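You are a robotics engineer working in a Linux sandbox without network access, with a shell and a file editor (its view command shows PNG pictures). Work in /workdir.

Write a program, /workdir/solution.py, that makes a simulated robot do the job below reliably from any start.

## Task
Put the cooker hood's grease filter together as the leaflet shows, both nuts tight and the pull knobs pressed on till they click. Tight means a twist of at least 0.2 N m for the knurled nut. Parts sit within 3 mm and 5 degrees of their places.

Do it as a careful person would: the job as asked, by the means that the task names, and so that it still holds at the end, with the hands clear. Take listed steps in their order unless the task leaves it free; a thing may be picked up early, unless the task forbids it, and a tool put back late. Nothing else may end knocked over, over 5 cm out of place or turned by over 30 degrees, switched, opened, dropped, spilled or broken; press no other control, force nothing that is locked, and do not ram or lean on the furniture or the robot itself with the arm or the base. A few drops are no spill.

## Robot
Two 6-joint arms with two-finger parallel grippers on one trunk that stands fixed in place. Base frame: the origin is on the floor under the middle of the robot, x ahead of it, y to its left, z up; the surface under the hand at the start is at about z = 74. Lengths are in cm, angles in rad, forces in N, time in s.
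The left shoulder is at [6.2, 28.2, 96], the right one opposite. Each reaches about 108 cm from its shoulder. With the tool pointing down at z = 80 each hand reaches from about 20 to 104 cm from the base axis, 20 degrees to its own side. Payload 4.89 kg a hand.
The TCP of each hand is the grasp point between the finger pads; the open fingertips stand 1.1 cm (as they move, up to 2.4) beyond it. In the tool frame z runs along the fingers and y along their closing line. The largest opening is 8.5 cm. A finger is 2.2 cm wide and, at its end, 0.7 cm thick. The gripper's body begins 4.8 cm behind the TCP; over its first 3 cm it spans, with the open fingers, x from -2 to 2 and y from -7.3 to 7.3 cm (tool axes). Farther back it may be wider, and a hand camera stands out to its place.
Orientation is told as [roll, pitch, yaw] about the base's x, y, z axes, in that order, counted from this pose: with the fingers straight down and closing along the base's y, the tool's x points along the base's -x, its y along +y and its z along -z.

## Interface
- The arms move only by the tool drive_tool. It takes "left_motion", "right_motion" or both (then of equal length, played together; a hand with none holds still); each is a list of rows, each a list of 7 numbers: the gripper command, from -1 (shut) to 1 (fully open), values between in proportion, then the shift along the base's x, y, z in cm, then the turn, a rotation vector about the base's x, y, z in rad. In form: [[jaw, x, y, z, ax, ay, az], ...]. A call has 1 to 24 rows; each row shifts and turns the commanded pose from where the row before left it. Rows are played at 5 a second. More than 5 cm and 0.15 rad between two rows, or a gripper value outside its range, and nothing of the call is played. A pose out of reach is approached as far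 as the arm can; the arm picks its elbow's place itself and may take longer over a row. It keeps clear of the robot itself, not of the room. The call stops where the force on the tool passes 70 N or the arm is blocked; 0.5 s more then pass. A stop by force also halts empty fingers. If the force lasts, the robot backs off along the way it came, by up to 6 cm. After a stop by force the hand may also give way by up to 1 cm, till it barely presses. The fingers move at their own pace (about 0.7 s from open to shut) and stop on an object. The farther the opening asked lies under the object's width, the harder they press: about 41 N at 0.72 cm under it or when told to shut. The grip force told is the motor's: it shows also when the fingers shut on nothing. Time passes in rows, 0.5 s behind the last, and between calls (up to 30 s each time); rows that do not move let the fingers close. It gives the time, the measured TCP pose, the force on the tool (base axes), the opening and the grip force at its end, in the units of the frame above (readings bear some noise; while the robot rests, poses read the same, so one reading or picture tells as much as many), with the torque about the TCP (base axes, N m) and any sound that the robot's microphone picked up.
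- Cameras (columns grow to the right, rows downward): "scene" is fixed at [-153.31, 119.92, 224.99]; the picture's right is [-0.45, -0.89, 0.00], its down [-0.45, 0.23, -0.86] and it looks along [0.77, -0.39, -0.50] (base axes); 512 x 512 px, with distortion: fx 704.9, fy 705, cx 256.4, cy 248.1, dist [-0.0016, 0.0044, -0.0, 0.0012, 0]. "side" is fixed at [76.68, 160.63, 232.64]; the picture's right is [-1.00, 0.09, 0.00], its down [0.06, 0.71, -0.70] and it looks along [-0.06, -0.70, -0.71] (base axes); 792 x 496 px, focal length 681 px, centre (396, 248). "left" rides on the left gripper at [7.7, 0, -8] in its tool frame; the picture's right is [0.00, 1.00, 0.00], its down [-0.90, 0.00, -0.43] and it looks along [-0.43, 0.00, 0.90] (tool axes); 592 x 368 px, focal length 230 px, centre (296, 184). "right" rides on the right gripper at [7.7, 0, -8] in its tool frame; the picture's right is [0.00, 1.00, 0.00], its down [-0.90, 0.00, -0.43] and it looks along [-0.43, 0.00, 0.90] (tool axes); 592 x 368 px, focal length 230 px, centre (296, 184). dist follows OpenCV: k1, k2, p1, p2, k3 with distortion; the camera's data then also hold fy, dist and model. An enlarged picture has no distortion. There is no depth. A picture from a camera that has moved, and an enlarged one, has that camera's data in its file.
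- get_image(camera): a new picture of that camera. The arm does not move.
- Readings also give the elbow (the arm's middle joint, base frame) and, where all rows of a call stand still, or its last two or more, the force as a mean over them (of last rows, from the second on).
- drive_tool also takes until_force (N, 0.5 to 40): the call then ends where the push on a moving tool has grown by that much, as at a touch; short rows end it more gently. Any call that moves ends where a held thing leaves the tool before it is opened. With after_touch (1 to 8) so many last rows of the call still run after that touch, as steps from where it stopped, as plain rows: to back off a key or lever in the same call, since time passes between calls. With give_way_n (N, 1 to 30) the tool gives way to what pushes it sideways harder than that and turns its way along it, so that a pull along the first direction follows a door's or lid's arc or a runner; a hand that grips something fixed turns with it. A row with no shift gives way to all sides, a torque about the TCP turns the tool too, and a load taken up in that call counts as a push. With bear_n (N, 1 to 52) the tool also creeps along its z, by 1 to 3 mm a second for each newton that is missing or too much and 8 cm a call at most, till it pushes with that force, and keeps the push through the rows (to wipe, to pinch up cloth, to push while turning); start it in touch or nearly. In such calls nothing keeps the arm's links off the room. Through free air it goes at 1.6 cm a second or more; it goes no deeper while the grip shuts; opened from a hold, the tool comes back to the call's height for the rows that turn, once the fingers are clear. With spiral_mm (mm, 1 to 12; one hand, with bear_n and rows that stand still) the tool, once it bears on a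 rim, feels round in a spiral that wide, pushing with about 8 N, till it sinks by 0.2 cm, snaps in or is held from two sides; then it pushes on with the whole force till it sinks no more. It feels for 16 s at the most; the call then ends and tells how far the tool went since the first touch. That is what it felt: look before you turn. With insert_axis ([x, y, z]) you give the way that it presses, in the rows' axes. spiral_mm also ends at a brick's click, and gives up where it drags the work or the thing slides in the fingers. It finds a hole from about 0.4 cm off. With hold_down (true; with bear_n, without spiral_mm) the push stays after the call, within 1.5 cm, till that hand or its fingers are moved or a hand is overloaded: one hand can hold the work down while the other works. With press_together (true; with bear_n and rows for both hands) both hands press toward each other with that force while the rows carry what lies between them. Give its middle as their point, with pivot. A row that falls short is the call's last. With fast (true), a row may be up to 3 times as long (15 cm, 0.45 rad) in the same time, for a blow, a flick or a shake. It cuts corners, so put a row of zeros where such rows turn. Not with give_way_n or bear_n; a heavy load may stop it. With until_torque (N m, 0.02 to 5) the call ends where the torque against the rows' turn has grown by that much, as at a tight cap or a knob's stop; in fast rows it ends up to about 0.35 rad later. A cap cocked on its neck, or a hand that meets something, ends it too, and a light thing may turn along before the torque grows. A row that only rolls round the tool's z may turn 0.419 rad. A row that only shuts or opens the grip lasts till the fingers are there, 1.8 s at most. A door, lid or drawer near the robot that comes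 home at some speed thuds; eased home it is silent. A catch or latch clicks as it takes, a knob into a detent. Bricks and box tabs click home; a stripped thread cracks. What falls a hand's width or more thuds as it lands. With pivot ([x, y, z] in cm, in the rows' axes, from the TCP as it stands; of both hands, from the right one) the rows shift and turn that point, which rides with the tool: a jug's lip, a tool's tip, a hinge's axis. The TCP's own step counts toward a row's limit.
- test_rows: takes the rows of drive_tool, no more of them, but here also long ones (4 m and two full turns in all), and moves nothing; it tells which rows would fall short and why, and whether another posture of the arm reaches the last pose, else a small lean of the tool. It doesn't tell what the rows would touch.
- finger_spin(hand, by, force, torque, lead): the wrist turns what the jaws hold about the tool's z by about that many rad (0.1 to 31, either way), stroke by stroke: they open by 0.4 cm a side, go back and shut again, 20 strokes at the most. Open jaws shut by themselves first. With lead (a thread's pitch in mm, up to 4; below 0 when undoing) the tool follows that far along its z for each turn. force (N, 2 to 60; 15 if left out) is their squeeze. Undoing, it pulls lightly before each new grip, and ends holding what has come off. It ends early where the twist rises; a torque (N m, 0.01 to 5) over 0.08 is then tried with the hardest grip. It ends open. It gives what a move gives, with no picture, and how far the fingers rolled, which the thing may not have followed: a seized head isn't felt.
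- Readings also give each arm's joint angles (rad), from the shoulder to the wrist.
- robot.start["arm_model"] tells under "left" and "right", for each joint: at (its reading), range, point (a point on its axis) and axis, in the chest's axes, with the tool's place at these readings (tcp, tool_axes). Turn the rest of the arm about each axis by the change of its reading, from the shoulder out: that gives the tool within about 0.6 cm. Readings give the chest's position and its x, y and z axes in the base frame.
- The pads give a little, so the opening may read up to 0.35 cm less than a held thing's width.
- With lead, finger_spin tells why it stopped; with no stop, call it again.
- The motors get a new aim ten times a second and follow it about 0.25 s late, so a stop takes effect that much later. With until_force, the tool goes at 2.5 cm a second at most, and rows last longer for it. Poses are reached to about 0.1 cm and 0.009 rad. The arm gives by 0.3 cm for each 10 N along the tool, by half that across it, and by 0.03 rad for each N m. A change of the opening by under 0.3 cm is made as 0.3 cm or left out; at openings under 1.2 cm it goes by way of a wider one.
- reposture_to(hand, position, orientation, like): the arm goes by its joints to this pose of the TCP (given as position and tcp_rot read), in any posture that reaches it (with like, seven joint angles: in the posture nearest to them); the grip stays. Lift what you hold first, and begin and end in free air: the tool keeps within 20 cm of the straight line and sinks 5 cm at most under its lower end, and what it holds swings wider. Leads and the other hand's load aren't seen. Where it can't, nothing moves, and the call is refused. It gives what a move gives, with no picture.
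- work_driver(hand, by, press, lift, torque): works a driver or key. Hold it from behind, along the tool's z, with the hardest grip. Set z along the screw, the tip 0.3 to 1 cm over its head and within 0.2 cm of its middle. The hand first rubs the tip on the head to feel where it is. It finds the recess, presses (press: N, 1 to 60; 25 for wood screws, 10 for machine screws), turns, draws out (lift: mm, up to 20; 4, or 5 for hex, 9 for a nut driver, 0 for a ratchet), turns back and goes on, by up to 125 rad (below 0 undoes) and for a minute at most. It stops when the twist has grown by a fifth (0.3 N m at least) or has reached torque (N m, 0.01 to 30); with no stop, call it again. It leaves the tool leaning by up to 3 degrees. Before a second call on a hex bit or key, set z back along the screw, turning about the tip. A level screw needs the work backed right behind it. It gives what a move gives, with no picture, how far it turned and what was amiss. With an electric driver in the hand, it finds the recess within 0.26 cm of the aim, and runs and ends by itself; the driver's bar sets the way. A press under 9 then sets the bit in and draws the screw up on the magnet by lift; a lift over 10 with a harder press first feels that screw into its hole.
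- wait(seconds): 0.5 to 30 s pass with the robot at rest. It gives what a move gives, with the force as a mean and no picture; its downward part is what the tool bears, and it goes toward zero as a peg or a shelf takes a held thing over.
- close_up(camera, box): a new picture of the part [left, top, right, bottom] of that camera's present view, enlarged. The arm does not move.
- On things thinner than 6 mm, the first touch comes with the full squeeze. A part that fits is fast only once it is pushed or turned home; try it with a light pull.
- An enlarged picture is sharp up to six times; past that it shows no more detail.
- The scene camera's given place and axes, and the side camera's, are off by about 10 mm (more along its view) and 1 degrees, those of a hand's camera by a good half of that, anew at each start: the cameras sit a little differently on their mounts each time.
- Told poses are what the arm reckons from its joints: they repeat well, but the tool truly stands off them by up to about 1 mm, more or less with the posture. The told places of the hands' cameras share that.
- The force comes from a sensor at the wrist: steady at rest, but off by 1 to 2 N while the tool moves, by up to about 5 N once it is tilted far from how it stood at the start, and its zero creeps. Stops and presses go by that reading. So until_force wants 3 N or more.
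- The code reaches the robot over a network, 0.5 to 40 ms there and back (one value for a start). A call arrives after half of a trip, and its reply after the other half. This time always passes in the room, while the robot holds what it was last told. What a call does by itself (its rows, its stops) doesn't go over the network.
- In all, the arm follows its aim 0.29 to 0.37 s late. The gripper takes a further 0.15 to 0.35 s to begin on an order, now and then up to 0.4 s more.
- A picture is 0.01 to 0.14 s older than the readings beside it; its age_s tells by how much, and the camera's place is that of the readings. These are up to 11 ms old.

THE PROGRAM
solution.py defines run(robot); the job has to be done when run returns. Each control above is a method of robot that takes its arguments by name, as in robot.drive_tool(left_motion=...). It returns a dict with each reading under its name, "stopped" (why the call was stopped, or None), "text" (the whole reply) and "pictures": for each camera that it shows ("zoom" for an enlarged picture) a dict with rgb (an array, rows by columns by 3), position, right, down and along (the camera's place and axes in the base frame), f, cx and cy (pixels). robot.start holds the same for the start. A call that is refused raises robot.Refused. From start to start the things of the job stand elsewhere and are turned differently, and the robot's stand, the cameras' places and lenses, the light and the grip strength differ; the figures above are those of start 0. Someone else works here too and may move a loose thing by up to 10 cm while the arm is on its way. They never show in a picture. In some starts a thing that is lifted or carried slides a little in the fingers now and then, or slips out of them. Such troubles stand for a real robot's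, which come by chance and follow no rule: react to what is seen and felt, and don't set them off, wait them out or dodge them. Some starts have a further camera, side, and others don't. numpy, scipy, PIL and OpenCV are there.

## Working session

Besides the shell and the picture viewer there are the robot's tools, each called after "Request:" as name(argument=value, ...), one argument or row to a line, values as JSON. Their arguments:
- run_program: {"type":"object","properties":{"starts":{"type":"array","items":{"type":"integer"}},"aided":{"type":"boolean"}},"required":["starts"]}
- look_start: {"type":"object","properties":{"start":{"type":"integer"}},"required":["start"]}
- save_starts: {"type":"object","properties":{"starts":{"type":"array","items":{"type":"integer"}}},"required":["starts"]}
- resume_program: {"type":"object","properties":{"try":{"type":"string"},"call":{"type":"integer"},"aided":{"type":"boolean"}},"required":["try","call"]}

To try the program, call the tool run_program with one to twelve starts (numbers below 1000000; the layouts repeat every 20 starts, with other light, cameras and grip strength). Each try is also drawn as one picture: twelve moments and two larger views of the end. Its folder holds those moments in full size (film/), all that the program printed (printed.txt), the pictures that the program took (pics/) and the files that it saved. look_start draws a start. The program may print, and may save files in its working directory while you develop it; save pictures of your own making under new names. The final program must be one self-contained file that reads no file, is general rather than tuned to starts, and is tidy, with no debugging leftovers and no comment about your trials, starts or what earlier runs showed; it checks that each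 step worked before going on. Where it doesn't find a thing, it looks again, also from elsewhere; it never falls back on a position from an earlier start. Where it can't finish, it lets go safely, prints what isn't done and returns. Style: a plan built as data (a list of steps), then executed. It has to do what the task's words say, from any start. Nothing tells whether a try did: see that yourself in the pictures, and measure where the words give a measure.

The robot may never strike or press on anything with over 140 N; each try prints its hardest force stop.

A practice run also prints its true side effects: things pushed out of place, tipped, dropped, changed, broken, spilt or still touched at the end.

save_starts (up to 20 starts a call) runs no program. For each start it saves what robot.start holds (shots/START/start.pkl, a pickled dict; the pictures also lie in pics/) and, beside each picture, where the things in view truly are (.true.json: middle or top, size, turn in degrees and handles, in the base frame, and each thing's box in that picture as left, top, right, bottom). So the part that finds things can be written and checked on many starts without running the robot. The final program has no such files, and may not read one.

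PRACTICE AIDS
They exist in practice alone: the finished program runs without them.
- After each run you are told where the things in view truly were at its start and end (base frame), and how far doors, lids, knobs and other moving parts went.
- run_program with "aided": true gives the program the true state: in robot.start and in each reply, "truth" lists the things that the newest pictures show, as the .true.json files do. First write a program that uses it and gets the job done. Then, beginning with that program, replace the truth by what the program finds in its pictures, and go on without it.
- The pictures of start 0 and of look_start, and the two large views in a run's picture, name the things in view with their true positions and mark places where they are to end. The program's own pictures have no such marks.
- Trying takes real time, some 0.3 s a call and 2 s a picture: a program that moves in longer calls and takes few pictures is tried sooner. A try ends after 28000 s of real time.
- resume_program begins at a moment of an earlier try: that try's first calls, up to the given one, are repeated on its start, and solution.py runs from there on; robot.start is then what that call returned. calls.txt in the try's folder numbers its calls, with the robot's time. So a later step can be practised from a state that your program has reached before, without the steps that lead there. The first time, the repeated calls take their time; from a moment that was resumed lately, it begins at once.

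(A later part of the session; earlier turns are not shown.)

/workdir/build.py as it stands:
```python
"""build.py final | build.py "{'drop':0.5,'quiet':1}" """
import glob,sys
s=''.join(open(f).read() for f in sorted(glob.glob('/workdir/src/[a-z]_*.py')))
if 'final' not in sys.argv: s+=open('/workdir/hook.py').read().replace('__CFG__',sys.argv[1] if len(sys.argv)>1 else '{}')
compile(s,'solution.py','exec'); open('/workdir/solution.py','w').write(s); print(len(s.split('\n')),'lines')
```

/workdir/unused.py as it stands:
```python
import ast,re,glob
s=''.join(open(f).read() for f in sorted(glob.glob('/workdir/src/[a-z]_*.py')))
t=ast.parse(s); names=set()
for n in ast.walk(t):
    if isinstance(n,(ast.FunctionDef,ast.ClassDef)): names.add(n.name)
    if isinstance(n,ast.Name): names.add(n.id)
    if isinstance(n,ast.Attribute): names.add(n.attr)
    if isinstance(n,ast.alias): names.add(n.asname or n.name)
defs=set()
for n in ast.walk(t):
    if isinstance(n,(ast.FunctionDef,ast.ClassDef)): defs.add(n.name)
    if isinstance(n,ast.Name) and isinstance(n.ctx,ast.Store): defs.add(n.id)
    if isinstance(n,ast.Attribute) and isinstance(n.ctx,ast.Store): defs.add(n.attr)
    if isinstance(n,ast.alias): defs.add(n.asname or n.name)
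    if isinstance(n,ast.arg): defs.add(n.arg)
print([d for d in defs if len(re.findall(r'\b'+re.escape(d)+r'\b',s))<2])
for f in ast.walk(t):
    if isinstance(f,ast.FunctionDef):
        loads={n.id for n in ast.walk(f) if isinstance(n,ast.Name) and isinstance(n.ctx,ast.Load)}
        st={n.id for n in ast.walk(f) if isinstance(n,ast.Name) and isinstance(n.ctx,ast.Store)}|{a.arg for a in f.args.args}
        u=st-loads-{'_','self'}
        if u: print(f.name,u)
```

```bash
cd /workdir; cat src/b_vision.py
```

```text
# ----------------------------------------------------------------------------------------- vision

CELL = 0.25                             # grid of the maps in which things are searched


def batches(array, size=400):
    return [array[first:first + size] for first in range(0, len(array), size)]


class View:
    """A hand camera's picture with the corrected camera pose and the hand that took it."""

    def __init__(self, picture, correction, hand, gap):
        self.told = np.eye(4)
        self.told[:3] = np.column_stack([picture[k] for k in ("right", "down", "along", "position")])
        self.rgb = np.asarray(picture["rgb"])
        self.size = np.array(self.rgb.shape[1::-1])
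        self.f, self.centre = picture["f"], np.array([picture["cx"], picture["cy"]]) - 0.5
        self.hand, self.gap = hand, gap
        self.correct(correction)

    def correct(self, correction):
        """Apply the camera's mounting error."""
        self.camera = self.told @ correction
        for stale in ("open", "layers"):
            self.__dict__.pop(stale, None)

    def project(self, points):
        """Pixels and depths of points in the base frame."""
        local = placed(inverse(self.camera), points)
        depth = np.maximum(local[:, 2], 0.5)
        return local[:, :2] / depth[:, None] * self.f + self.centre, depth

    def rays(self, rows, columns):
        """The directions in which pixels look, in the base frame."""
        local = np.stack([columns - self.centre[0], rows - self.centre[1], np.full(rows.shape, self.f)], -1)
        return local @ self.camera[:3, :3].T / norm(local, axis=-1, keepdims=True)

    def sample(self, image, pixels):
        pixels = pixels.astype(np.float32)
        return cv2.remap(image, pixels[..., 0], pixels[..., 1], cv2.INTER_LINEAR)

    @cached_property
    def open(self):
        """1 where the picture is not covered by the hand itself."""
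        mask = np.ones(self.size[::-1], np.uint8)
        for corners in gripper_shape(round(self.gap, 1)).corners:
            if corners[:, 2].min() < 7.1:
                pixels = self.project(placed(self.hand, corners.clip(None, (9, 9, 8))))[0]
                cv2.fillConvexPoly(mask, cv2.convexHull(pixels.round().astype(np.int32)), 0)
        return cv2.erode(mask, np.ones((5, 5)), borderValue=0, borderType=cv2.BORDER_CONSTANT)

    @cached_property
    def tones(self):
        """The smoothed picture, and in a fourth channel the size of its grain."""
        tones = cv2.GaussianBlur(self.rgb.astype(np.float32), (0, 0), 0.7)
        level = np.sqrt(cv2.blur(tones.mean(axis=2), (5, 5)) + 4)
        steps = norm(tones[:, 1:] - tones[:, :-1], axis=2) / level[:, 1:]
        return np.dstack([tones, level * max(np.median(steps[self.open[:, 1:] > 0]), 0.14)])

    @cached_property
    def layers(self):
        """For each pixel how grey (not wood) it is, how dark, and whether it counts."""
        smooth = cv2.GaussianBlur(self.rgb.astype(np.float32), (0, 0), 0.8)
        bright = smooth.sum(axis=2)
        red = (smooth[..., 0] - smooth[..., 2]) / (bright + 12)
        wood_red = np.percentile(red[self.open > 0], 85)
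        grey = np.clip((0.62 * wood_red - red) / (0.33 * wood_red), 0, 1)
        wood = ((grey == 0) & (self.open > 0)).astype(np.float32)
        around = (cv2.blur(bright * wood, (61, 61)) + 1) / (cv2.blur(wood, (61, 61)) + 0.01)
        steep = self.rays(*np.indices(bright.shape))[..., 2] ** 2
        dark = np.clip(2.5 - 2 * bright / around / (0.15 + 1.1 * steep), 0, 1)
        return np.dstack([grey, dark, self.open]).astype(np.float32)

    def from_above(self, xs, ys, height):
        """The layers as a map of the level plane at a height."""
        grid = np.stack(np.broadcast_arrays(xs[None, :], ys[:, None], height), axis=-1)
        pixels = self.project(grid.reshape(-1, 3))[0].reshape(len(ys), len(xs), 2)
        return self.sample(self.layers, pixels)


def unhidden(view, points, blockers):
    """The numbers of the points that none of the (shape, pose) hides from the camera."""
    seen = np.arange(len(points))
    for shape, at in blockers:
        local = inverse(at)
        seen = seen[~shape.hides(placed(local, points[seen]), placed(local, view.camera[:3, 3]))]
    return seen


def edge_evidence(view, shape, at, reach, blockers):
    """For the visible edge points: how the pose moves them, and the picture's edges beside them."""
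    points = placed(at, shape.points)
    pixels, depth = view.project(points)
    along = view.project(placed(at, shape.points + 0.01 * shape.tangents))[0] - pixels
    scale, length = view.f / depth, norm(along, axis=1)
    seen = np.flatnonzero((view.sample(view.open, pixels[None])[0] > 0) & (length > 0.003 * scale))
    seen = seen[unhidden(view, points[seen], [(shape, at), *blockers])]
    if len(seen) < 4:
        return None
    pixels, scale, along = pixels[seen], scale[seen], along[seen] / length[seen, None]
    across = along[:, ::-1] * (-1, 1)

    slant = -(across * (pixels - view.centre)).sum(axis=1) / view.f
    push = np.c_[across, slant] @ view.camera[:3, :3].T @ at[:3, :3]
    jacobian = np.c_[push, np.cross(shape.points[seen], push)]

    half = np.ceil(reach * scale.max()) + 3
    steps = np.arange(-half, half + 0.1, 0.5)
    line = pixels[:, None] + steps[None, :, None] * across[:, None]
    profile = sum(view.sample(view.tones, line + side * along[:, None]) for side in (-1.3, 0, 1.3)) / 3
    slope, grain = norm(profile[:, 2:, :3] - profile[:, :-2, :3], axis=2), 2 * profile[:, 2:-2, 3]
    before, middle, after = slope[:, :-2], slope[:, 1:-1], slope[:, 2:]
    peak = (middle >= before) & (middle > after) & (view.sample(view.open, line)[:, 2:-2] > 0)
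    strength = peak * np.clip((middle - grain) / (middle + grain + 1e-6), 0, 1)
    offset = steps[2:-2] + 0.25 * (before - after) / np.minimum(before - 2 * middle + after, -1e-6)
    best = np.argsort(-strength, axis=1)[:, :7]
    strength, offset = (np.take_along_axis(a, best, axis=1) for a in (strength, offset))
    return jacobian, offset / scale[:, None], strength, 1 / scale


class Evidence:
    """The pictures' edges beside a shape's visible edge points, and how its pose moves those points."""

    def __init__(self, views, shape, at, reach, blockers):
        found = [part for part in (edge_evidence(view, shape, at, reach, blockers) for view in views) if part]
        self.empty = not found
        if found:
            self.jacobian, self.offset, self.strength, self.pixel = map(np.concatenate, zip(*found))

    def search(self, spans, blur, count):
        """The shifts on a grid within the spans that lay most edge points on edges."""
        some = slice(None, None, 1 + len(self.pixel) // 700)
        jacobian, offset, strength = self.jacobian[some], self.offset[some], self.strength[some]
        blur = np.maximum(blur, 0.6 * self.pixel[some])
        moves = np.sqrt((jacobian ** 2).mean(axis=0)) + 1e-6
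        steps = np.where(spans > 0, np.clip(np.ceil(2 * spans * moves / blur.min()), 1, 9), 0)
        grid = np.stack(np.meshgrid(*(np.arange(-n, n + 1) * span / max(n, 1)
                                      for span, n in zip(spans, steps)), indexing="ij"), axis=-1)
        limit = (np.abs(jacobian) @ spans).max() + 1e-3
        table = np.linspace(-limit, limit, 121)
        match = (strength[:, None] * np.exp(-0.5 * ((table[None, :, None] - offset[:, None])
                                                    / blur[:, None, None]) ** 2)).max(axis=2)
        first = np.arange(len(match)) * 121 + 60.5
        score = np.concatenate([
            match.take((shifts @ jacobian.T * (60 / limit) + first).astype(int)).sum(axis=1)
            for shifts in batches(grid.reshape(-1, 6))]).reshape(grid.shape[:-1])
        cross = ndimage.generate_binary_structure(6, 1)
        peaks = score == ndimage.maximum_filter(score, footprint=cross, mode="nearest")
        return list(grid[peaks][np.argsort(-score[peaks])[:count]])

    def refine(self, shift, blurs, freedom, gone):
        """The nearest best shift, and how well each edge point then lies on an edge."""
        free, shift = freedom > 0, np.array(shift, float)
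        prior = 1 / freedom[free] ** 2
        for blur in blurs:
            blur = np.maximum(blur, 0.6 * self.pixel)
            miss = self.offset - (self.jacobian @ shift)[:, None]
            weight = self.strength * np.exp(-0.5 * (miss / blur[:, None]) ** 2)
            miss, weight = miss[np.arange(len(miss)), weight.argmax(axis=1)], weight.max(axis=1)
            weighted = self.jacobian[:, free].T * weight / (2 * blur) ** 2
            shift[free] += np.linalg.solve(weighted @ self.jacobian[:, free] + np.diag(prior),
                                           weighted @ miss - prior * (gone + shift)[free])
        return shift, weight


def fit(views, shape, start, spans, slack=(0,) * 6, blockers=()):
    """Lay a shape's edges on the pictures' edges.

    Spans give how far x, y, z, roll, pitch and yaw (in the shape's axes) are searched, slack how far
    they may merely give way. Returns the pose and its support: the share of the evidence that
    agrees with it, in the searched direction where that is least.
    """
    spans = np.array(spans, float)
    freedom, widest = np.maximum(spans, slack), max(spans[:3].max(), 0.2)
    rough = Evidence(views, shape, start, 2 * widest + 0.15, blockers)
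    if rough.empty:
        return start, 0.0
    blurs = np.geomspace(max(widest / 10, 0.04), 0.03, 6)
    guesses = [rough.refine(shift, blurs, freedom, 0)
               for shift in [np.zeros(6)] + rough.search(spans, widest / 8, 16)]
    guesses.sort(key=lambda guess: -guess[1].mean())
    results, tried = [(0.0, start, 0.0)], []
    for shift, weight in guesses:
        if len(tried) == 4 or weight.mean() < 0.8 * guesses[0][1].mean():
            break
        if any(np.abs(rough.jacobian @ (shift - other)).max() < 0.1 for other in tried):
            continue
        tried.append(shift)
        at = start @ pose(*shift)
        close = Evidence(views, shape, at, 0.15 + widest / 8, blockers)
        if not close.empty:
            shift, weight = close.refine(np.zeros(6), blurs, freedom, shift)
            say = close.jacobian[:, spans > 0] ** 2
            results.append((weight.mean(), at @ pose(*shift), (weight @ say / (say.sum(axis=0) + 1.0)).min()))
    return max(results, key=lambda result: result[0])[1:]


def lying_spans(kind, reach):
    """Search spans for a thing that lies flat."""
    return reach, reach, 0, 0, 0, 0 if kind.round else 1.2 * reach / max(kind.length, kind.width)


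@lru_cache(maxsize=None)
def zones(kind):
    """Points at the height of a thing's top: on it, and just off each of its four sides."""
    reach = max(kind.length, kind.width) / 2 + 1.2
    x, y = np.mgrid[-reach:reach:CELL, -reach:reach:CELL].reshape(2, -1) + CELL / 2
    ends, sides = np.abs(x) - kind.length / 2, np.abs(y) - kind.width / 2
    out = np.hypot(x, y) - kind.width / 2 if kind.round else np.maximum(ends, sides)
    near, at_end = (out > 0.45) & (out < 1.2), ends > sides
    chosen = [(out < -0.3) & (out > -2.0), near & ~at_end & (y > 0), near & ~at_end & (y < 0),
              near & at_end & (x < 0)] + ([] if kind is LEAFLET else [near & at_end & (x > 0)])
    return [np.c_[x, y, np.full(len(x), kind.face)][zone] for zone in chosen]


def likeness(layers, kind):
    """How much pixels look like the top of that kind of thing, and like any thing at all."""
    grey, dark, known = np.moveaxis(layers, -1, 0)
    alike = grey if kind in (FRAME, LEAFLET) else grey * (dark if kind.black else 1 - 0.7 * dark)
    return known * alike + (1 - known) * 0.2, known * grey + (1 - known) * 0.4


def resemblance(view, kind, at):
    """Near 1 where the picture shows such a thing with bare table around it."""
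    top, *around = (likeness(view.sample(view.layers, view.project(placed(at, zone))[0][None]), kind)
                    for zone in zones(kind))
    covered = [grey.mean() for _, grey in around]
    return top[0].mean() - 0.7 * max(covered) - 0.4 * np.mean(covered)


def candidates(view, kind, table):
    """Rough poses at which the picture looks as if a thing of that kind lay on the table."""
    xs, ys = (np.arange(-42, 42, CELL) + at for at in view.camera[:2, 3])
    alike, grey = likeness(view.from_above(xs, ys, table + kind.face), kind)
    yaws = [0.0] if kind.round else np.arange(-np.pi / 2, np.pi / 2, 1.2 / max(kind.length, kind.width))
    half = int(np.hypot(kind.length, kind.width) / 2 / CELL) + 8
    scores = []
    for yaw in yaws:
        stencils = np.zeros((2, 2 * half + 1, 2 * half + 1), np.float32)
        for number, zone in enumerate(zones(kind)):
            i, j = (np.rint(placed(pose(yaw=yaw), zone)[:, :2] / CELL).astype(int) + half).T
            np.add.at(stencils[min(number, 1)], (j, i), (0.3 if number else 1.0) / len(zone))
        scores.append(cv2.filter2D(alike, -1, stencils[0]) - cv2.filter2D(grey, -1, stencils[1]))
    turn, score = np.argmax(scores, axis=0), np.max(scores, axis=0)
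    peaks = np.argwhere((score > 0.35) & (score == cv2.dilate(score, np.ones((11, 11)))))
    found = [pose(xs[i], ys[j], table, yaw=yaws[turn[j, i]]) for j, i in peaks]
    return [at for at in found if resemblance(view, kind, at) > 0.3]


def covers(kind, at, points, margin=0.0):
    """Whether points lie over a thing's footprint; the leaflet's reaches to the table's back."""
    x, y, _ = placed(inverse(at), points).T
    along = -x if kind is LEAFLET else np.abs(x)
    return (along < kind.length / 2 + margin) & (np.abs(y) < kind.width / 2 + margin)


def find(views, kind, table, known=()):
    """The things of a kind that lie on the table apart from the known ones, the surest first."""
    sightings = []
    for view in views:
        for rough in candidates(view, kind, table):
            if not any(covers(other, at, rough[:3, 3], 0.3) for other, at in known):
                slack = (0, 0, 0.6, 0.01, 0.01, 0) if kind is FRAME else (0,) * 6
                at, support = fit([view], kind.shape, rough, lying_spans(kind, 0.7), slack)
                x, y, _, _, _, yaw = numbers(at)
                if support > 0.25:
                    sightings.append((resemblance(view, kind, at) + support, pose(x, y, table, yaw=yaw)))
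    found = []
    for score, at in sorted(sightings, key=lambda sighting: -sighting[0]):
        if score > 0.9 and not any(covers(kind, other, at[:3, 3], 0.6) for other in found):
            found.append(at)
    return found


class TableTop:
    """The table's outline, from where the views show wood."""

    def __init__(self, views, height):
        xs, ys = np.arange(10.0, 150.0), np.arange(-110.0, 110.0)
        maps = np.array([view.from_above(xs, ys, height) for view in views])
        looks, grey = maps[..., 2].sum(axis=0), (maps[..., 2] * maps[..., 0]).sum(axis=0)
        j, i = np.nonzero(ndimage.binary_opening(grey < 0.3 * looks - 0.1, np.ones((8, 8))))
        if not len(i):
            raise Trouble("the table is not in sight")
        hull = ConvexHull(np.c_[xs[i], ys[j]])
        self.height, self.sides, self.low, self.high = height, hull.equations, hull.min_bound, hull.max_bound

    def inside(self, points):
        """How far inside the outline points lie."""
        return -(points[..., :2] @ self.sides[:, :2].T + self.sides[:, 2]).max(axis=-1)


def calibrate(views, frame):
    """A camera's mounting error and the frame's pose, from views of the frame from several sides.

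    Also returns how far the worst view disagrees.
    """
    corners = np.array([(x, y, 1.5) for x in (-8, 8) for y in (-14, 14)])
    guess = values = np.r_[np.zeros(6), numbers(frame)[[0, 1, 2, 5]]]
    trust = np.array([0.1, 0.1, 0.1, 3, 3, 3, 0, 0, 0.1, 0])
    seen = {}

    def misses(values):
        true = placed(pose(*values[6:9], yaw=values[9]), corners)
        return np.array([placed(view.told @ pose(*values[:6]) @ at, corners) - true
                         for view, at in seen.items()])

    for reach in (3.6, 2.2, 0.8, 0.3):
        for view in views:
            view.correct(pose(*values[:6]))
            at, support = fit([view], FRAME.shape, pose(*values[6:9], yaw=values[9]),
                              (reach, reach, reach, 0, 0, reach / 30), (0, 0, 0, 0.02, 0.02, 0))
            if support > 0.25:
                seen[view] = inverse(view.camera) @ at
                values = least_squares(lambda v: np.r_[misses(v).ravel(), trust * (v - guess)],
                                       values, loss="soft_l1", f_scale=0.1).x
    worst = norm(misses(values), axis=2).max() if len(seen) == len(views) else np.inf
    return pose(*values[:6]), pose(*values[6:9], yaw=values[9]), worst


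# ------------------------------------------------------------------------- parts that lie anyhow

DIRECTIONS = 12
NEAR = 6.0                              # how far from a place a part is looked for


def direction(vectors):
    """The number of the direction in which pixel vectors run, as a real number."""
    return np.arctan2(vectors[..., 1], vectors[..., 0]) * DIRECTIONS / np.pi


def new_edges(view, known, top):
    """For each direction and pixel, how far it is to an edge on the table that no known thing explains."""
    dx, dy = (cv2.Sobel(view.tones[..., :3], -1, *order) / view.tones[..., 3:] for order in ((1, 0), (0, 1)))
    edges = cv2.Canny(*((10 * d).astype(np.int16) for d in (dx, dy)), 130, 260, L2gradient=True)
    edges *= view.open * (cv2.dilate(view.layers[..., 0], np.ones((5, 5))) > 0.4)
    eye, rays = view.camera[:3, 3], view.rays(*np.nonzero(edges))
    spots = eye + rays * (top.height - eye[2]) / np.minimum(rays[:, 2:], -0.01)
    edges[edges > 0] = top.inside(spots) > 1.0
    runs = direction(np.dstack([(dy * dy - dx * dx).sum(axis=2), -2 * (dx * dy).sum(axis=2)])) / 2
    strokes = []
    for shape, at in known:
        if shape is LEAFLET.shape:
            corners = view.project(placed(at, shape.corners[0] * 1.02))[0]
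            cv2.fillConvexPoly(edges, cv2.convexHull(corners.round().astype(np.int32)), 0)
        points = placed(at, shape.points)
        seen = unhidden(view, points, known)
        (start, _), (end, depth) = (view.project(placed(at, shape.points + side * shape.pieces)[seen])
                                    for side in (-0.8, 0.8))
        strokes.append(np.c_[start, end, direction(end - start), 3 + 0.25 * view.f / depth])
    strokes = np.vstack(strokes)
    maps = []
    for number in range(DIRECTIONS):
        def near(others, within):
            return np.abs((others - number + DIRECTIONS / 2) % DIRECTIONS - DIRECTIONS / 2) < within

        fresh = edges * near(runs, 0.9)
        for x0, y0, x1, y1, _, width in strokes[near(strokes[:, 4], 1.8)].round().astype(int):
            cv2.line(fresh, (x0, y0), (x1, y1), 0, width)
        maps.append(cv2.distanceTransform((fresh == 0).astype(np.uint8), cv2.DIST_L2, 3).clip(0, 254))
    return np.where(view.open > 0, np.round(maps), 255).astype(np.uint8)


class Stray:
    """Scores poses of a part by how well its edges account for the new edges in some views."""

    def __init__(self, views, kind, known, top):
        self.views, self.kind, self.known, self.top = views, kind, known, top
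        self.maps = [new_edges(view, known, top) for view in views]
        self.random = np.random.default_rng(int(views[0].rgb.sum()))
        some = slice(None, None, 1 + len(kind.shape.points) // 90)
        self.points = (kind.shape.points[some] - kind.middle).astype(np.float32)
        self.tangents = kind.shape.tangents[some].astype(np.float32)
        eyes = kind.middle + 7.0 * (np.indices((9, 9, 9)).reshape(3, -1).T - 4)
        self.shown = ~np.array([kind.shape.hides(kind.shape.points[some], eye) for eye in eyes])

    def score(self, places, turns, blur):
        total = np.zeros(len(places))
        for view, distances in zip(self.views, self.maps):
            axes = (turns.as_matrix().transpose(0, 2, 1) @ view.camera[:3, :3]).astype(np.float32)
            middle = placed(inverse(view.camera), places).astype(np.float32)[:, None]
            points, tangents = self.points @ axes + middle, self.tangents @ axes
            eye = -(middle @ axes.transpose(0, 2, 1) / norm(middle, axis=2, keepdims=True))[:, 0]
            depth = np.maximum(points[..., 2], 1.0)
            rays = points[..., :2] / depth[..., None]
            x, y = (np.clip(rays[..., i] * view.f + view.centre[i] + 0.5, 0, view.size[i] - 1).astype(int)
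                    for i in (0, 1))
            run = np.rint(direction(tangents[..., :2] - rays * tangents[..., 2:])).astype(int)
            miss = distances[run % DIRECTIONS, y, x]
            match = np.exp(-0.5 * miss.astype(np.float32) ** 2 / (1 + (blur * view.f / depth) ** 2))
            shown = self.shown[np.rint(4 * eye + 4).astype(int) @ (81, 9, 1)] & (miss < 255)
            total += ((match - 0.2) * shown).sum(axis=1)
        return total / len(self.points)

    def scores(self, places, turns, blur):
        return np.concatenate([self.score(*batch, blur) for batch in zip(batches(places), batches(turns))])

    def climb(self, places, turns, blur, keep):
        """Go on with the best of many guesses in ever finer steps; returns the last few (score, pose)."""
        reach = max(self.kind.length / 2, 1.4) / 1.4
        order = np.argsort(-self.scores(places, turns, blur))
        for blur, count in zip(np.geomspace(blur, 0.04, 32), np.geomspace(keep, 6, 32).astype(int)):
            copies = np.repeat(order[:count], 16)
            size = blur * np.array([reach, 1, 1, 0.8, 1 / reach, 1 / reach])
            steps = self.random.normal(0, size, (len(copies), 6))
            steps *= self.random.integers(0, 2, steps.shape)
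            steps[::16] = 0
            places = places[copies] + turns[copies].apply(steps[:, :3])
            turns = turns[copies] * Rotation.from_rotvec(steps[:, 3:])
            scores = self.scores(places, turns, blur)
            order = scores.reshape(count, 16).argmax(axis=1) + 16 * np.arange(count)
            order = order[np.argsort(-scores[order])]
        return [(scores[i], pose(*places[i], *turns[i].as_euler("xyz")) @ pose(*-self.kind.middle))
                for i in order[:3]]

    def search(self, low, high, count):
        """Poses of the part at distinct places on the table between two corners, the likeliest first."""
        places = self.random.uniform((*low, 0.7), (*high, 4.2), (count, 3)) + (0, 0, self.top.height)
        found, distinct = [], []
        for roll in (0, np.pi / 2, np.pi):
            angles = self.random.uniform((roll - 0.5, 0), (roll + 0.5, 2 * np.pi), (count, 2))
            found += self.climb(places, Rotation.from_euler("xz", angles), 0.6, 400)
        for score, at in sorted(found, key=lambda one: -one[0]):
            new = all(distance(at, other) > 3 for other in distinct)
            if new and score > 0 and self.top.inside(at[:3, 3]) > 0:
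                distinct.append(at)
        return distinct

    def guesses(self, rough):
        """(score, support, pose) of the best fits about a rough pose, with each face up."""
        kind, count = self.kind, 1500
        places = self.random.normal(placed(rough, kind.middle), 0.25, (count, 3))
        for roll in np.arange(4) * np.pi / 2:
            angles = self.random.uniform((0, roll - 0.8), (2 * np.pi * kind.round, roll + 0.8), (count, 2))
            turns = Rotation.from_matrix(rough[:3, :3]) * Rotation.from_euler("ZX", angles)
            for _, start in self.climb(places, turns, 0.2, 80)[:2]:
                at, support = fit(self.views, kind.shape, start, (0.15, 0.15, 0.15, 0, 0, 0),
                                  (0, 0, 0, 0.1, 0.1, 0.1), self.known)
                score = self.score(placed(at, [kind.middle]), Rotation.from_matrix([at[:3, :3]]), 0.04)[0]
                yield score / len(self.views), support, at

    def pinpoint(self, place):
        """The part's pose near a place, or None if the views do not show it there."""
        guesses = [guess for rough in self.search(place[:2] - NEAR, place[:2] + NEAR, 20000)[:2]
                   for guess in self.guesses(rough)]
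        good = [(score * support, at) for score, support, at in guesses if score > 0.05 and support > 0.25]
        return max(good, key=lambda guess: guess[0])[1] if good else None
```

```bash
cd /workdir; cat src/c_arms.py; sed -n 290,312p src/d_job.py
```

```text
# ------------------------------------------------------------------------------------------ hands

class Hand:
    """One arm with its gripper and camera."""

    def __init__(self, robot, name):
        self.robot, self.name, self.reading = robot, name, robot.start
        self.side = 1 if name == "left" else -1
        self.shoulder = np.array(robot.start["arm_model"][name]["point"][0][:2])
        self.jaw, self.aim = 1.0, self.pose     # what the arm was last told
        self.correction = np.eye(4)     # of the camera's told pose
        self.calibrated = False
        self.table = TABLE              # the table's height as this arm reckons it
        self.holding = None             # the kind of thing in the fingers
        self.grip = None                # its pose in the hand's axes
        self.heard = ""                 # the sounds since it was picked up
        self.parted = {}                # kind: where the last such part left the fingers

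    def read(self, what):
        return self.reading[f"{self.name}_{what}"]

    @property
    def pose(self):
        return pose(*self.read("position"), *self.read("tcp_rot"))

    @property
    def gap(self):
        return float(np.clip(self.read("finger_gap"), 0, 8.5))

    def rows(self, targets, stride, turn):
        """Rows that lead through the targets; the wrist turns the way that stays within its range."""
        here, joints = numbers(self.aim), self.read("joint angles")
        here[5] += 2 * np.pi * round((self.side * (joints[6] - joints[0]) - here[5]) / (2 * np.pi))
        path = [pose(*here)]
        for there in map(numbers, targets):
            change = there - here
            count = int(max(norm(change[:3]) / stride, np.abs(change[3:]).sum() / turn)) + 1
            path += [pose(*(here + change * (i + 1) / count)) for i in range(count)]
            here = there
        return [[self.jaw, *(b[:3, 3] - a[:3, 3]).tolist(),
                 *Rotation.from_matrix(b[:3, :3] @ a[:3, :3].T).as_rotvec().tolist()]
                for a, b in zip(path, path[1:])]

    def still(self, count):
        return [[self.jaw, 0, 0, 0, 0, 0, 0]] * count

    def call(self, control, **arguments):
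        """Use a control that moves the hand by itself."""
        self.reading = getattr(self.robot, control)(**arguments)
        self.aim = self.pose
        self.heard += str(self.reading.get("heard") or "")
        if self.holding and (self.gap < 0.5 or "left the tool" in str(self.reading["stopped"])):
            raise Trouble(f"the {self.part_with().name} slipped out of the fingers")

    def part_with(self):
        """Note where the held part leaves the fingers; returns its kind."""
        kind, self.holding = self.holding, None
        self.parted[kind] = placed(self.pose @ self.grip, kind.middle)
        return kind

    def play(self, rows, **options):
        """Play rows; returns why they were stopped, if they were."""
        for first in range(0, len(rows), 24):
            aim, batch = self.aim.copy(), rows[first:first + 24]
            for row in batch:
                aim[:3, 3] += row[1:4]
                aim[:3, :3] = Rotation.from_rotvec(row[4:]).as_matrix() @ aim[:3, :3]
            self.call("drive_tool", **{f"{self.name}_motion": batch}, **options)
            if self.reading["stopped"]:
                return self.reading["stopped"]
            miss = numbers(inverse(aim) @ self.pose)
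            if norm(miss[:3]) < 0.3 and norm(miss[3:]) < 0.03:
                self.aim = aim @ pose(*(miss * (0.2 if len(batch) > 2 else 0)))
        return None

    def reaches(self, *targets):
        """Whether the arm can go through these poses, with a little reach to spare."""
        outward = [(at[:2, 3] - self.shoulder) / norm(at[:2, 3] - self.shoulder) for at in targets]
        rows = self.rows([pose(*out) @ at for out, at in zip(outward, targets)], 100.0, 2.0)
        return "short" not in self.robot.test_rows(**{f"{self.name}_motion": rows})["text"]

    def move(self, *targets, stride=4.0):
        """Go through the poses in free air."""
        for path in (targets, targets[-1:]):
            stopped = self.play(self.rows(path, stride, 0.13) + self.still(1))
            if stopped:
                raise Trouble(f"the {self.name} hand was {stopped}")
            if norm(self.pose[:3, 3] - targets[-1][:3, 3]) < 0.4:
                return
        raise OutOfReach(f"the {self.name} hand does not reach so far")

    def settle(self, target):
        """The arm goes in steps of a millimetre: find the one nearest to a pose along the hand's x."""
        self.move(target, stride=1.5)
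        tried, aim = [], self.aim
        for nudge in ((0.04, 0.04), (-0.04, -0.04), (-0.04, 0.04), (0.04, -0.04), None):
            tried.append((abs(numbers(inverse(target) @ self.pose)[0]), self.aim))
            if tried[-1][0] < 0.03:
                return
            self.move(aim @ pose(*nudge) if nudge else min(tried, key=lambda one: one[0])[1])

    def feel(self, target, stride=0.2, force=4.0):
        """Go towards a pose till the hand meets something; returns whether it did."""
        return bool(self.play(self.rows([target], stride, 0.03), until_force=force))

    def open_to(self, gap):
        self.jaw = float(np.clip(gap / 4.25 - 1, -1, 1))
        self.play(self.still(5))

    def look(self):
        picture = self.robot.get_image(camera=self.name)["pictures"][self.name]
        return View(picture, self.correction, self.pose, self.gap)

    def look_closely(self, points):
        """The whole picture, and an enlarged one of the part of it that shows the points."""
        wide = self.look()
        pixels = wide.project(points)[0].clip(0, wide.size)
        low, high = pixels.min(axis=0), pixels.max(axis=0)
        half = wide.size / 2 * np.clip(((high - low + 16) / wide.size).max(), 1 / 5, 1 / 1.2)
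        middle = np.clip((low + high) / 2, half, wide.size - half)
        corners = [int(value) for value in (*(middle - half), *(middle + half))]
        picture = self.robot.close_up(camera=self.name, box=corners)["pictures"]["zoom"]
        return [wide, View(picture, self.correction, self.pose, self.gap)]


# ------------------------------------------------------------------------------------------ grips

LEANS = np.array([pose(roll=roll, pitch=pitch) for roll in np.arange(-0.9, 0.91, 0.1)
                  for pitch in np.arange(-1.3, 1.31, 0.1)])
HEIGHTS = (0.3, 0.7, 1.0, 1.3, 1.6)     # of the pads' middle over a part's middle


def hand_bodies(at, gap):
    return [(gripper_shape(round(gap, 1)), at), (CAMERA_CASE, at)]


def room(bodies, obstacles):
    """The least clearance between two lists of (shape, pose)."""
    least = np.inf
    for (one, here), (other, there) in itertools.product(bodies, obstacles):
        between = inverse(here) @ there
        if norm(between[:3, 3]) < one.radius + other.radius:
            least = min(least, one.clearance(placed(between, other.points)),
                        other.clearance(placed(inverse(between), one.extent)))
    return least


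def lowest(shape, at):
    """The height of a shape's lowest point, for one pose or many."""
    return (at[..., 2, :3] @ shape.extent.T).min(axis=-1) + at[..., 2, 3]


def hand_lowest(at, gap):
    """How low a hand reaches; the wrist's joints count as lower by the height of the parts they pass."""
    wrist = at[..., 2, 3] + 24 * np.cos(tilt(at)) - 10 * np.sin(tilt(at)) - 11.5
    return np.min([wrist] + [lowest(*body) for body in hand_bodies(at, gap)], axis=0)


def plain_grip(kind, shift):
    """Where an upright part sits in an upright hand that holds it that far from its middle."""
    return pose(x=shift, z=-fingertip(kind.width) - kind.pinch)


def awkwardness(kind, part):
    """How far a part is from lying flat; a long one should rather roll over than fall from one end."""
    return tilt(part) + 0.07 * (kind.length - kind.width) * np.abs(part[..., 2, 0])


def stance(kind, grip, width):
    """The most upright pose in which a hand with this grip can stand the part on the floor z = 0."""
    leans = np.concatenate([LEANS, [pose(0, 0, 0, *numbers(inverse(grip))[3:5])]])
    parts = leans @ grip
    clear = hand_lowest(leans, width + 1.0) > lowest(kind.shape, parts) + 0.05
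    cost = awkwardness(kind, parts) + 0.1 * tilt(leans) * (tilt(parts) > 0.01)
    part = parts[np.argmin(np.where(clear, cost, 9))]
    return pose(*-placed(part, kind.middle)[:2], -lowest(kind.shape, part)) @ part


def closing_lines(kind, part):
    """(direction in the part's axes, width, half the height of the faces) for ways to pinch a part."""
    if kind.round:
        turns = np.arctan2(part[2, 0], -part[2, 1]) + np.arange(12) * np.pi / 6
        return [((np.cos(turn), np.sin(turn), 0), kind.width, 0.55 * abs(part[2, 2])) for turn in turns]
    return ([((0, side, 0), kind.width, kind.thickness / 2) for side in (-1, 1)]
            + [((0, 0, side), kind.thickness, kind.width / 2) for side in (-1, 1)])


def leaning_grips(kind, part, tries):
    """(grip, width) for a part that lies anyhow; first those with which it can be set most upright.

    The more tries went before, the more the order is shuffled.
    """
    span, random, grips = min(kind.length / 2 - 1.5, 7.0), np.random.default_rng(tries), []
    shifts = ([(0, aside) for aside in (-0.55, 0, 0.55)] if kind.round
              else [(span * i / 2, 0) for i in range(-2, 3)])
    for line, width, half in closing_lines(kind, part):
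        across = part[:3, :3] @ line
        roll, yaw = np.arcsin(np.clip(across[2], -1, 1)), np.arctan2(-across[0], across[1])
        if abs(roll) > 0.8 or abs(yaw) > 2.5:
            continue
        heights = [height for height in HEIGHTS if height < half + 0.85]
        for (along, aside), height, pitch in itertools.product(shifts, heights, np.arange(-4, 5) / 5):
            middle = pose(*placed(part, kind.middle + (along, 0, 0)), roll, 0, yaw)
            pads = middle @ pose(aside, 0, height, pitch=pitch)
            grip = inverse(pads @ pose(z=fingertip(width) - 1.1)) @ part
            askew = max(awkwardness(kind, stance(kind, grip, width)), 0.1)
            cost = 3 * askew + tilt(pads) + height / 2 + abs(along) / 20 + abs(aside) + abs(yaw) / 5
            grips.append((cost + random.normal(0, 0.1 * max(tries - 1, 0)), grip, width))
    return [(grip, width) for _, grip, width in sorted(grips, key=lambda grip: grip[0])]
            seen, support = fit(views, kind.shape, at, lying_spans(kind, reach))
            if support < 0.25:
                raise Trouble(f"the {kind.name} is not where it was")
            return seen

        at = grasp @ grip
        hand.open_to(opening)
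        self.travel(hand, raised(grasp, 6.0))
        at = sight([hand.look()], 1.0)
        hand.move(raised(at @ inverse(grip), 4.0))
        if hand.feel(at @ inverse(grip), stride=0.4):
            raise Trouble(f"the fingers met something on the way to the {kind.name}")
        at = sight(hand.look_closely(placed(at, around)), 0.4)
        hand.move(at @ inverse(grip))
        self.close_on(hand, kind, part, grip, kind.width)
        x, _, z, *_ = numbers(inverse(hand.pose) @ at)
        hand.grip = pose(x, 0, z)

    def fetch(self, step, parts):
        """Take one of the parts with a hand that can also put it in; returns that hand, if any can."""
        kind, grip = step.kind, plain_grip(step.kind, step.shift)
        turns = np.arange(0, 2 * np.pi, np.pi / (6 if kind.round else 1))
        for part in parts:
```

```bash
cd /workdir; python3 unused.py; python3 build.py final; grep -n -i -E "truth|open\(|pickle|hook|dev\.txt|start[0-9]" solution.py; tail -15 solution.py; cp solution.py tmp/final_v5.py
```

```text
[]
1529 lines
290:    def open(self):
            return True
        except (Trouble, robot.Refused) as trouble:
            print(f"{name}: {trouble}")
    return False


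def run(robot):
    job = Job(robot, make_plan())
    if persist(robot, "survey", job.survey, job.let_go):
        for step in job.plan:
            if not persist(robot, step.name, lambda: job.perform(step), job.take_stock):
                break
    persist(robot, "withdrawing", job.withdraw, job.let_go)
    left = [step.name for step in job.plan if step not in job.done]
    print("Not done: " + ", ".join(left) if left else "The filter is assembled.")
```

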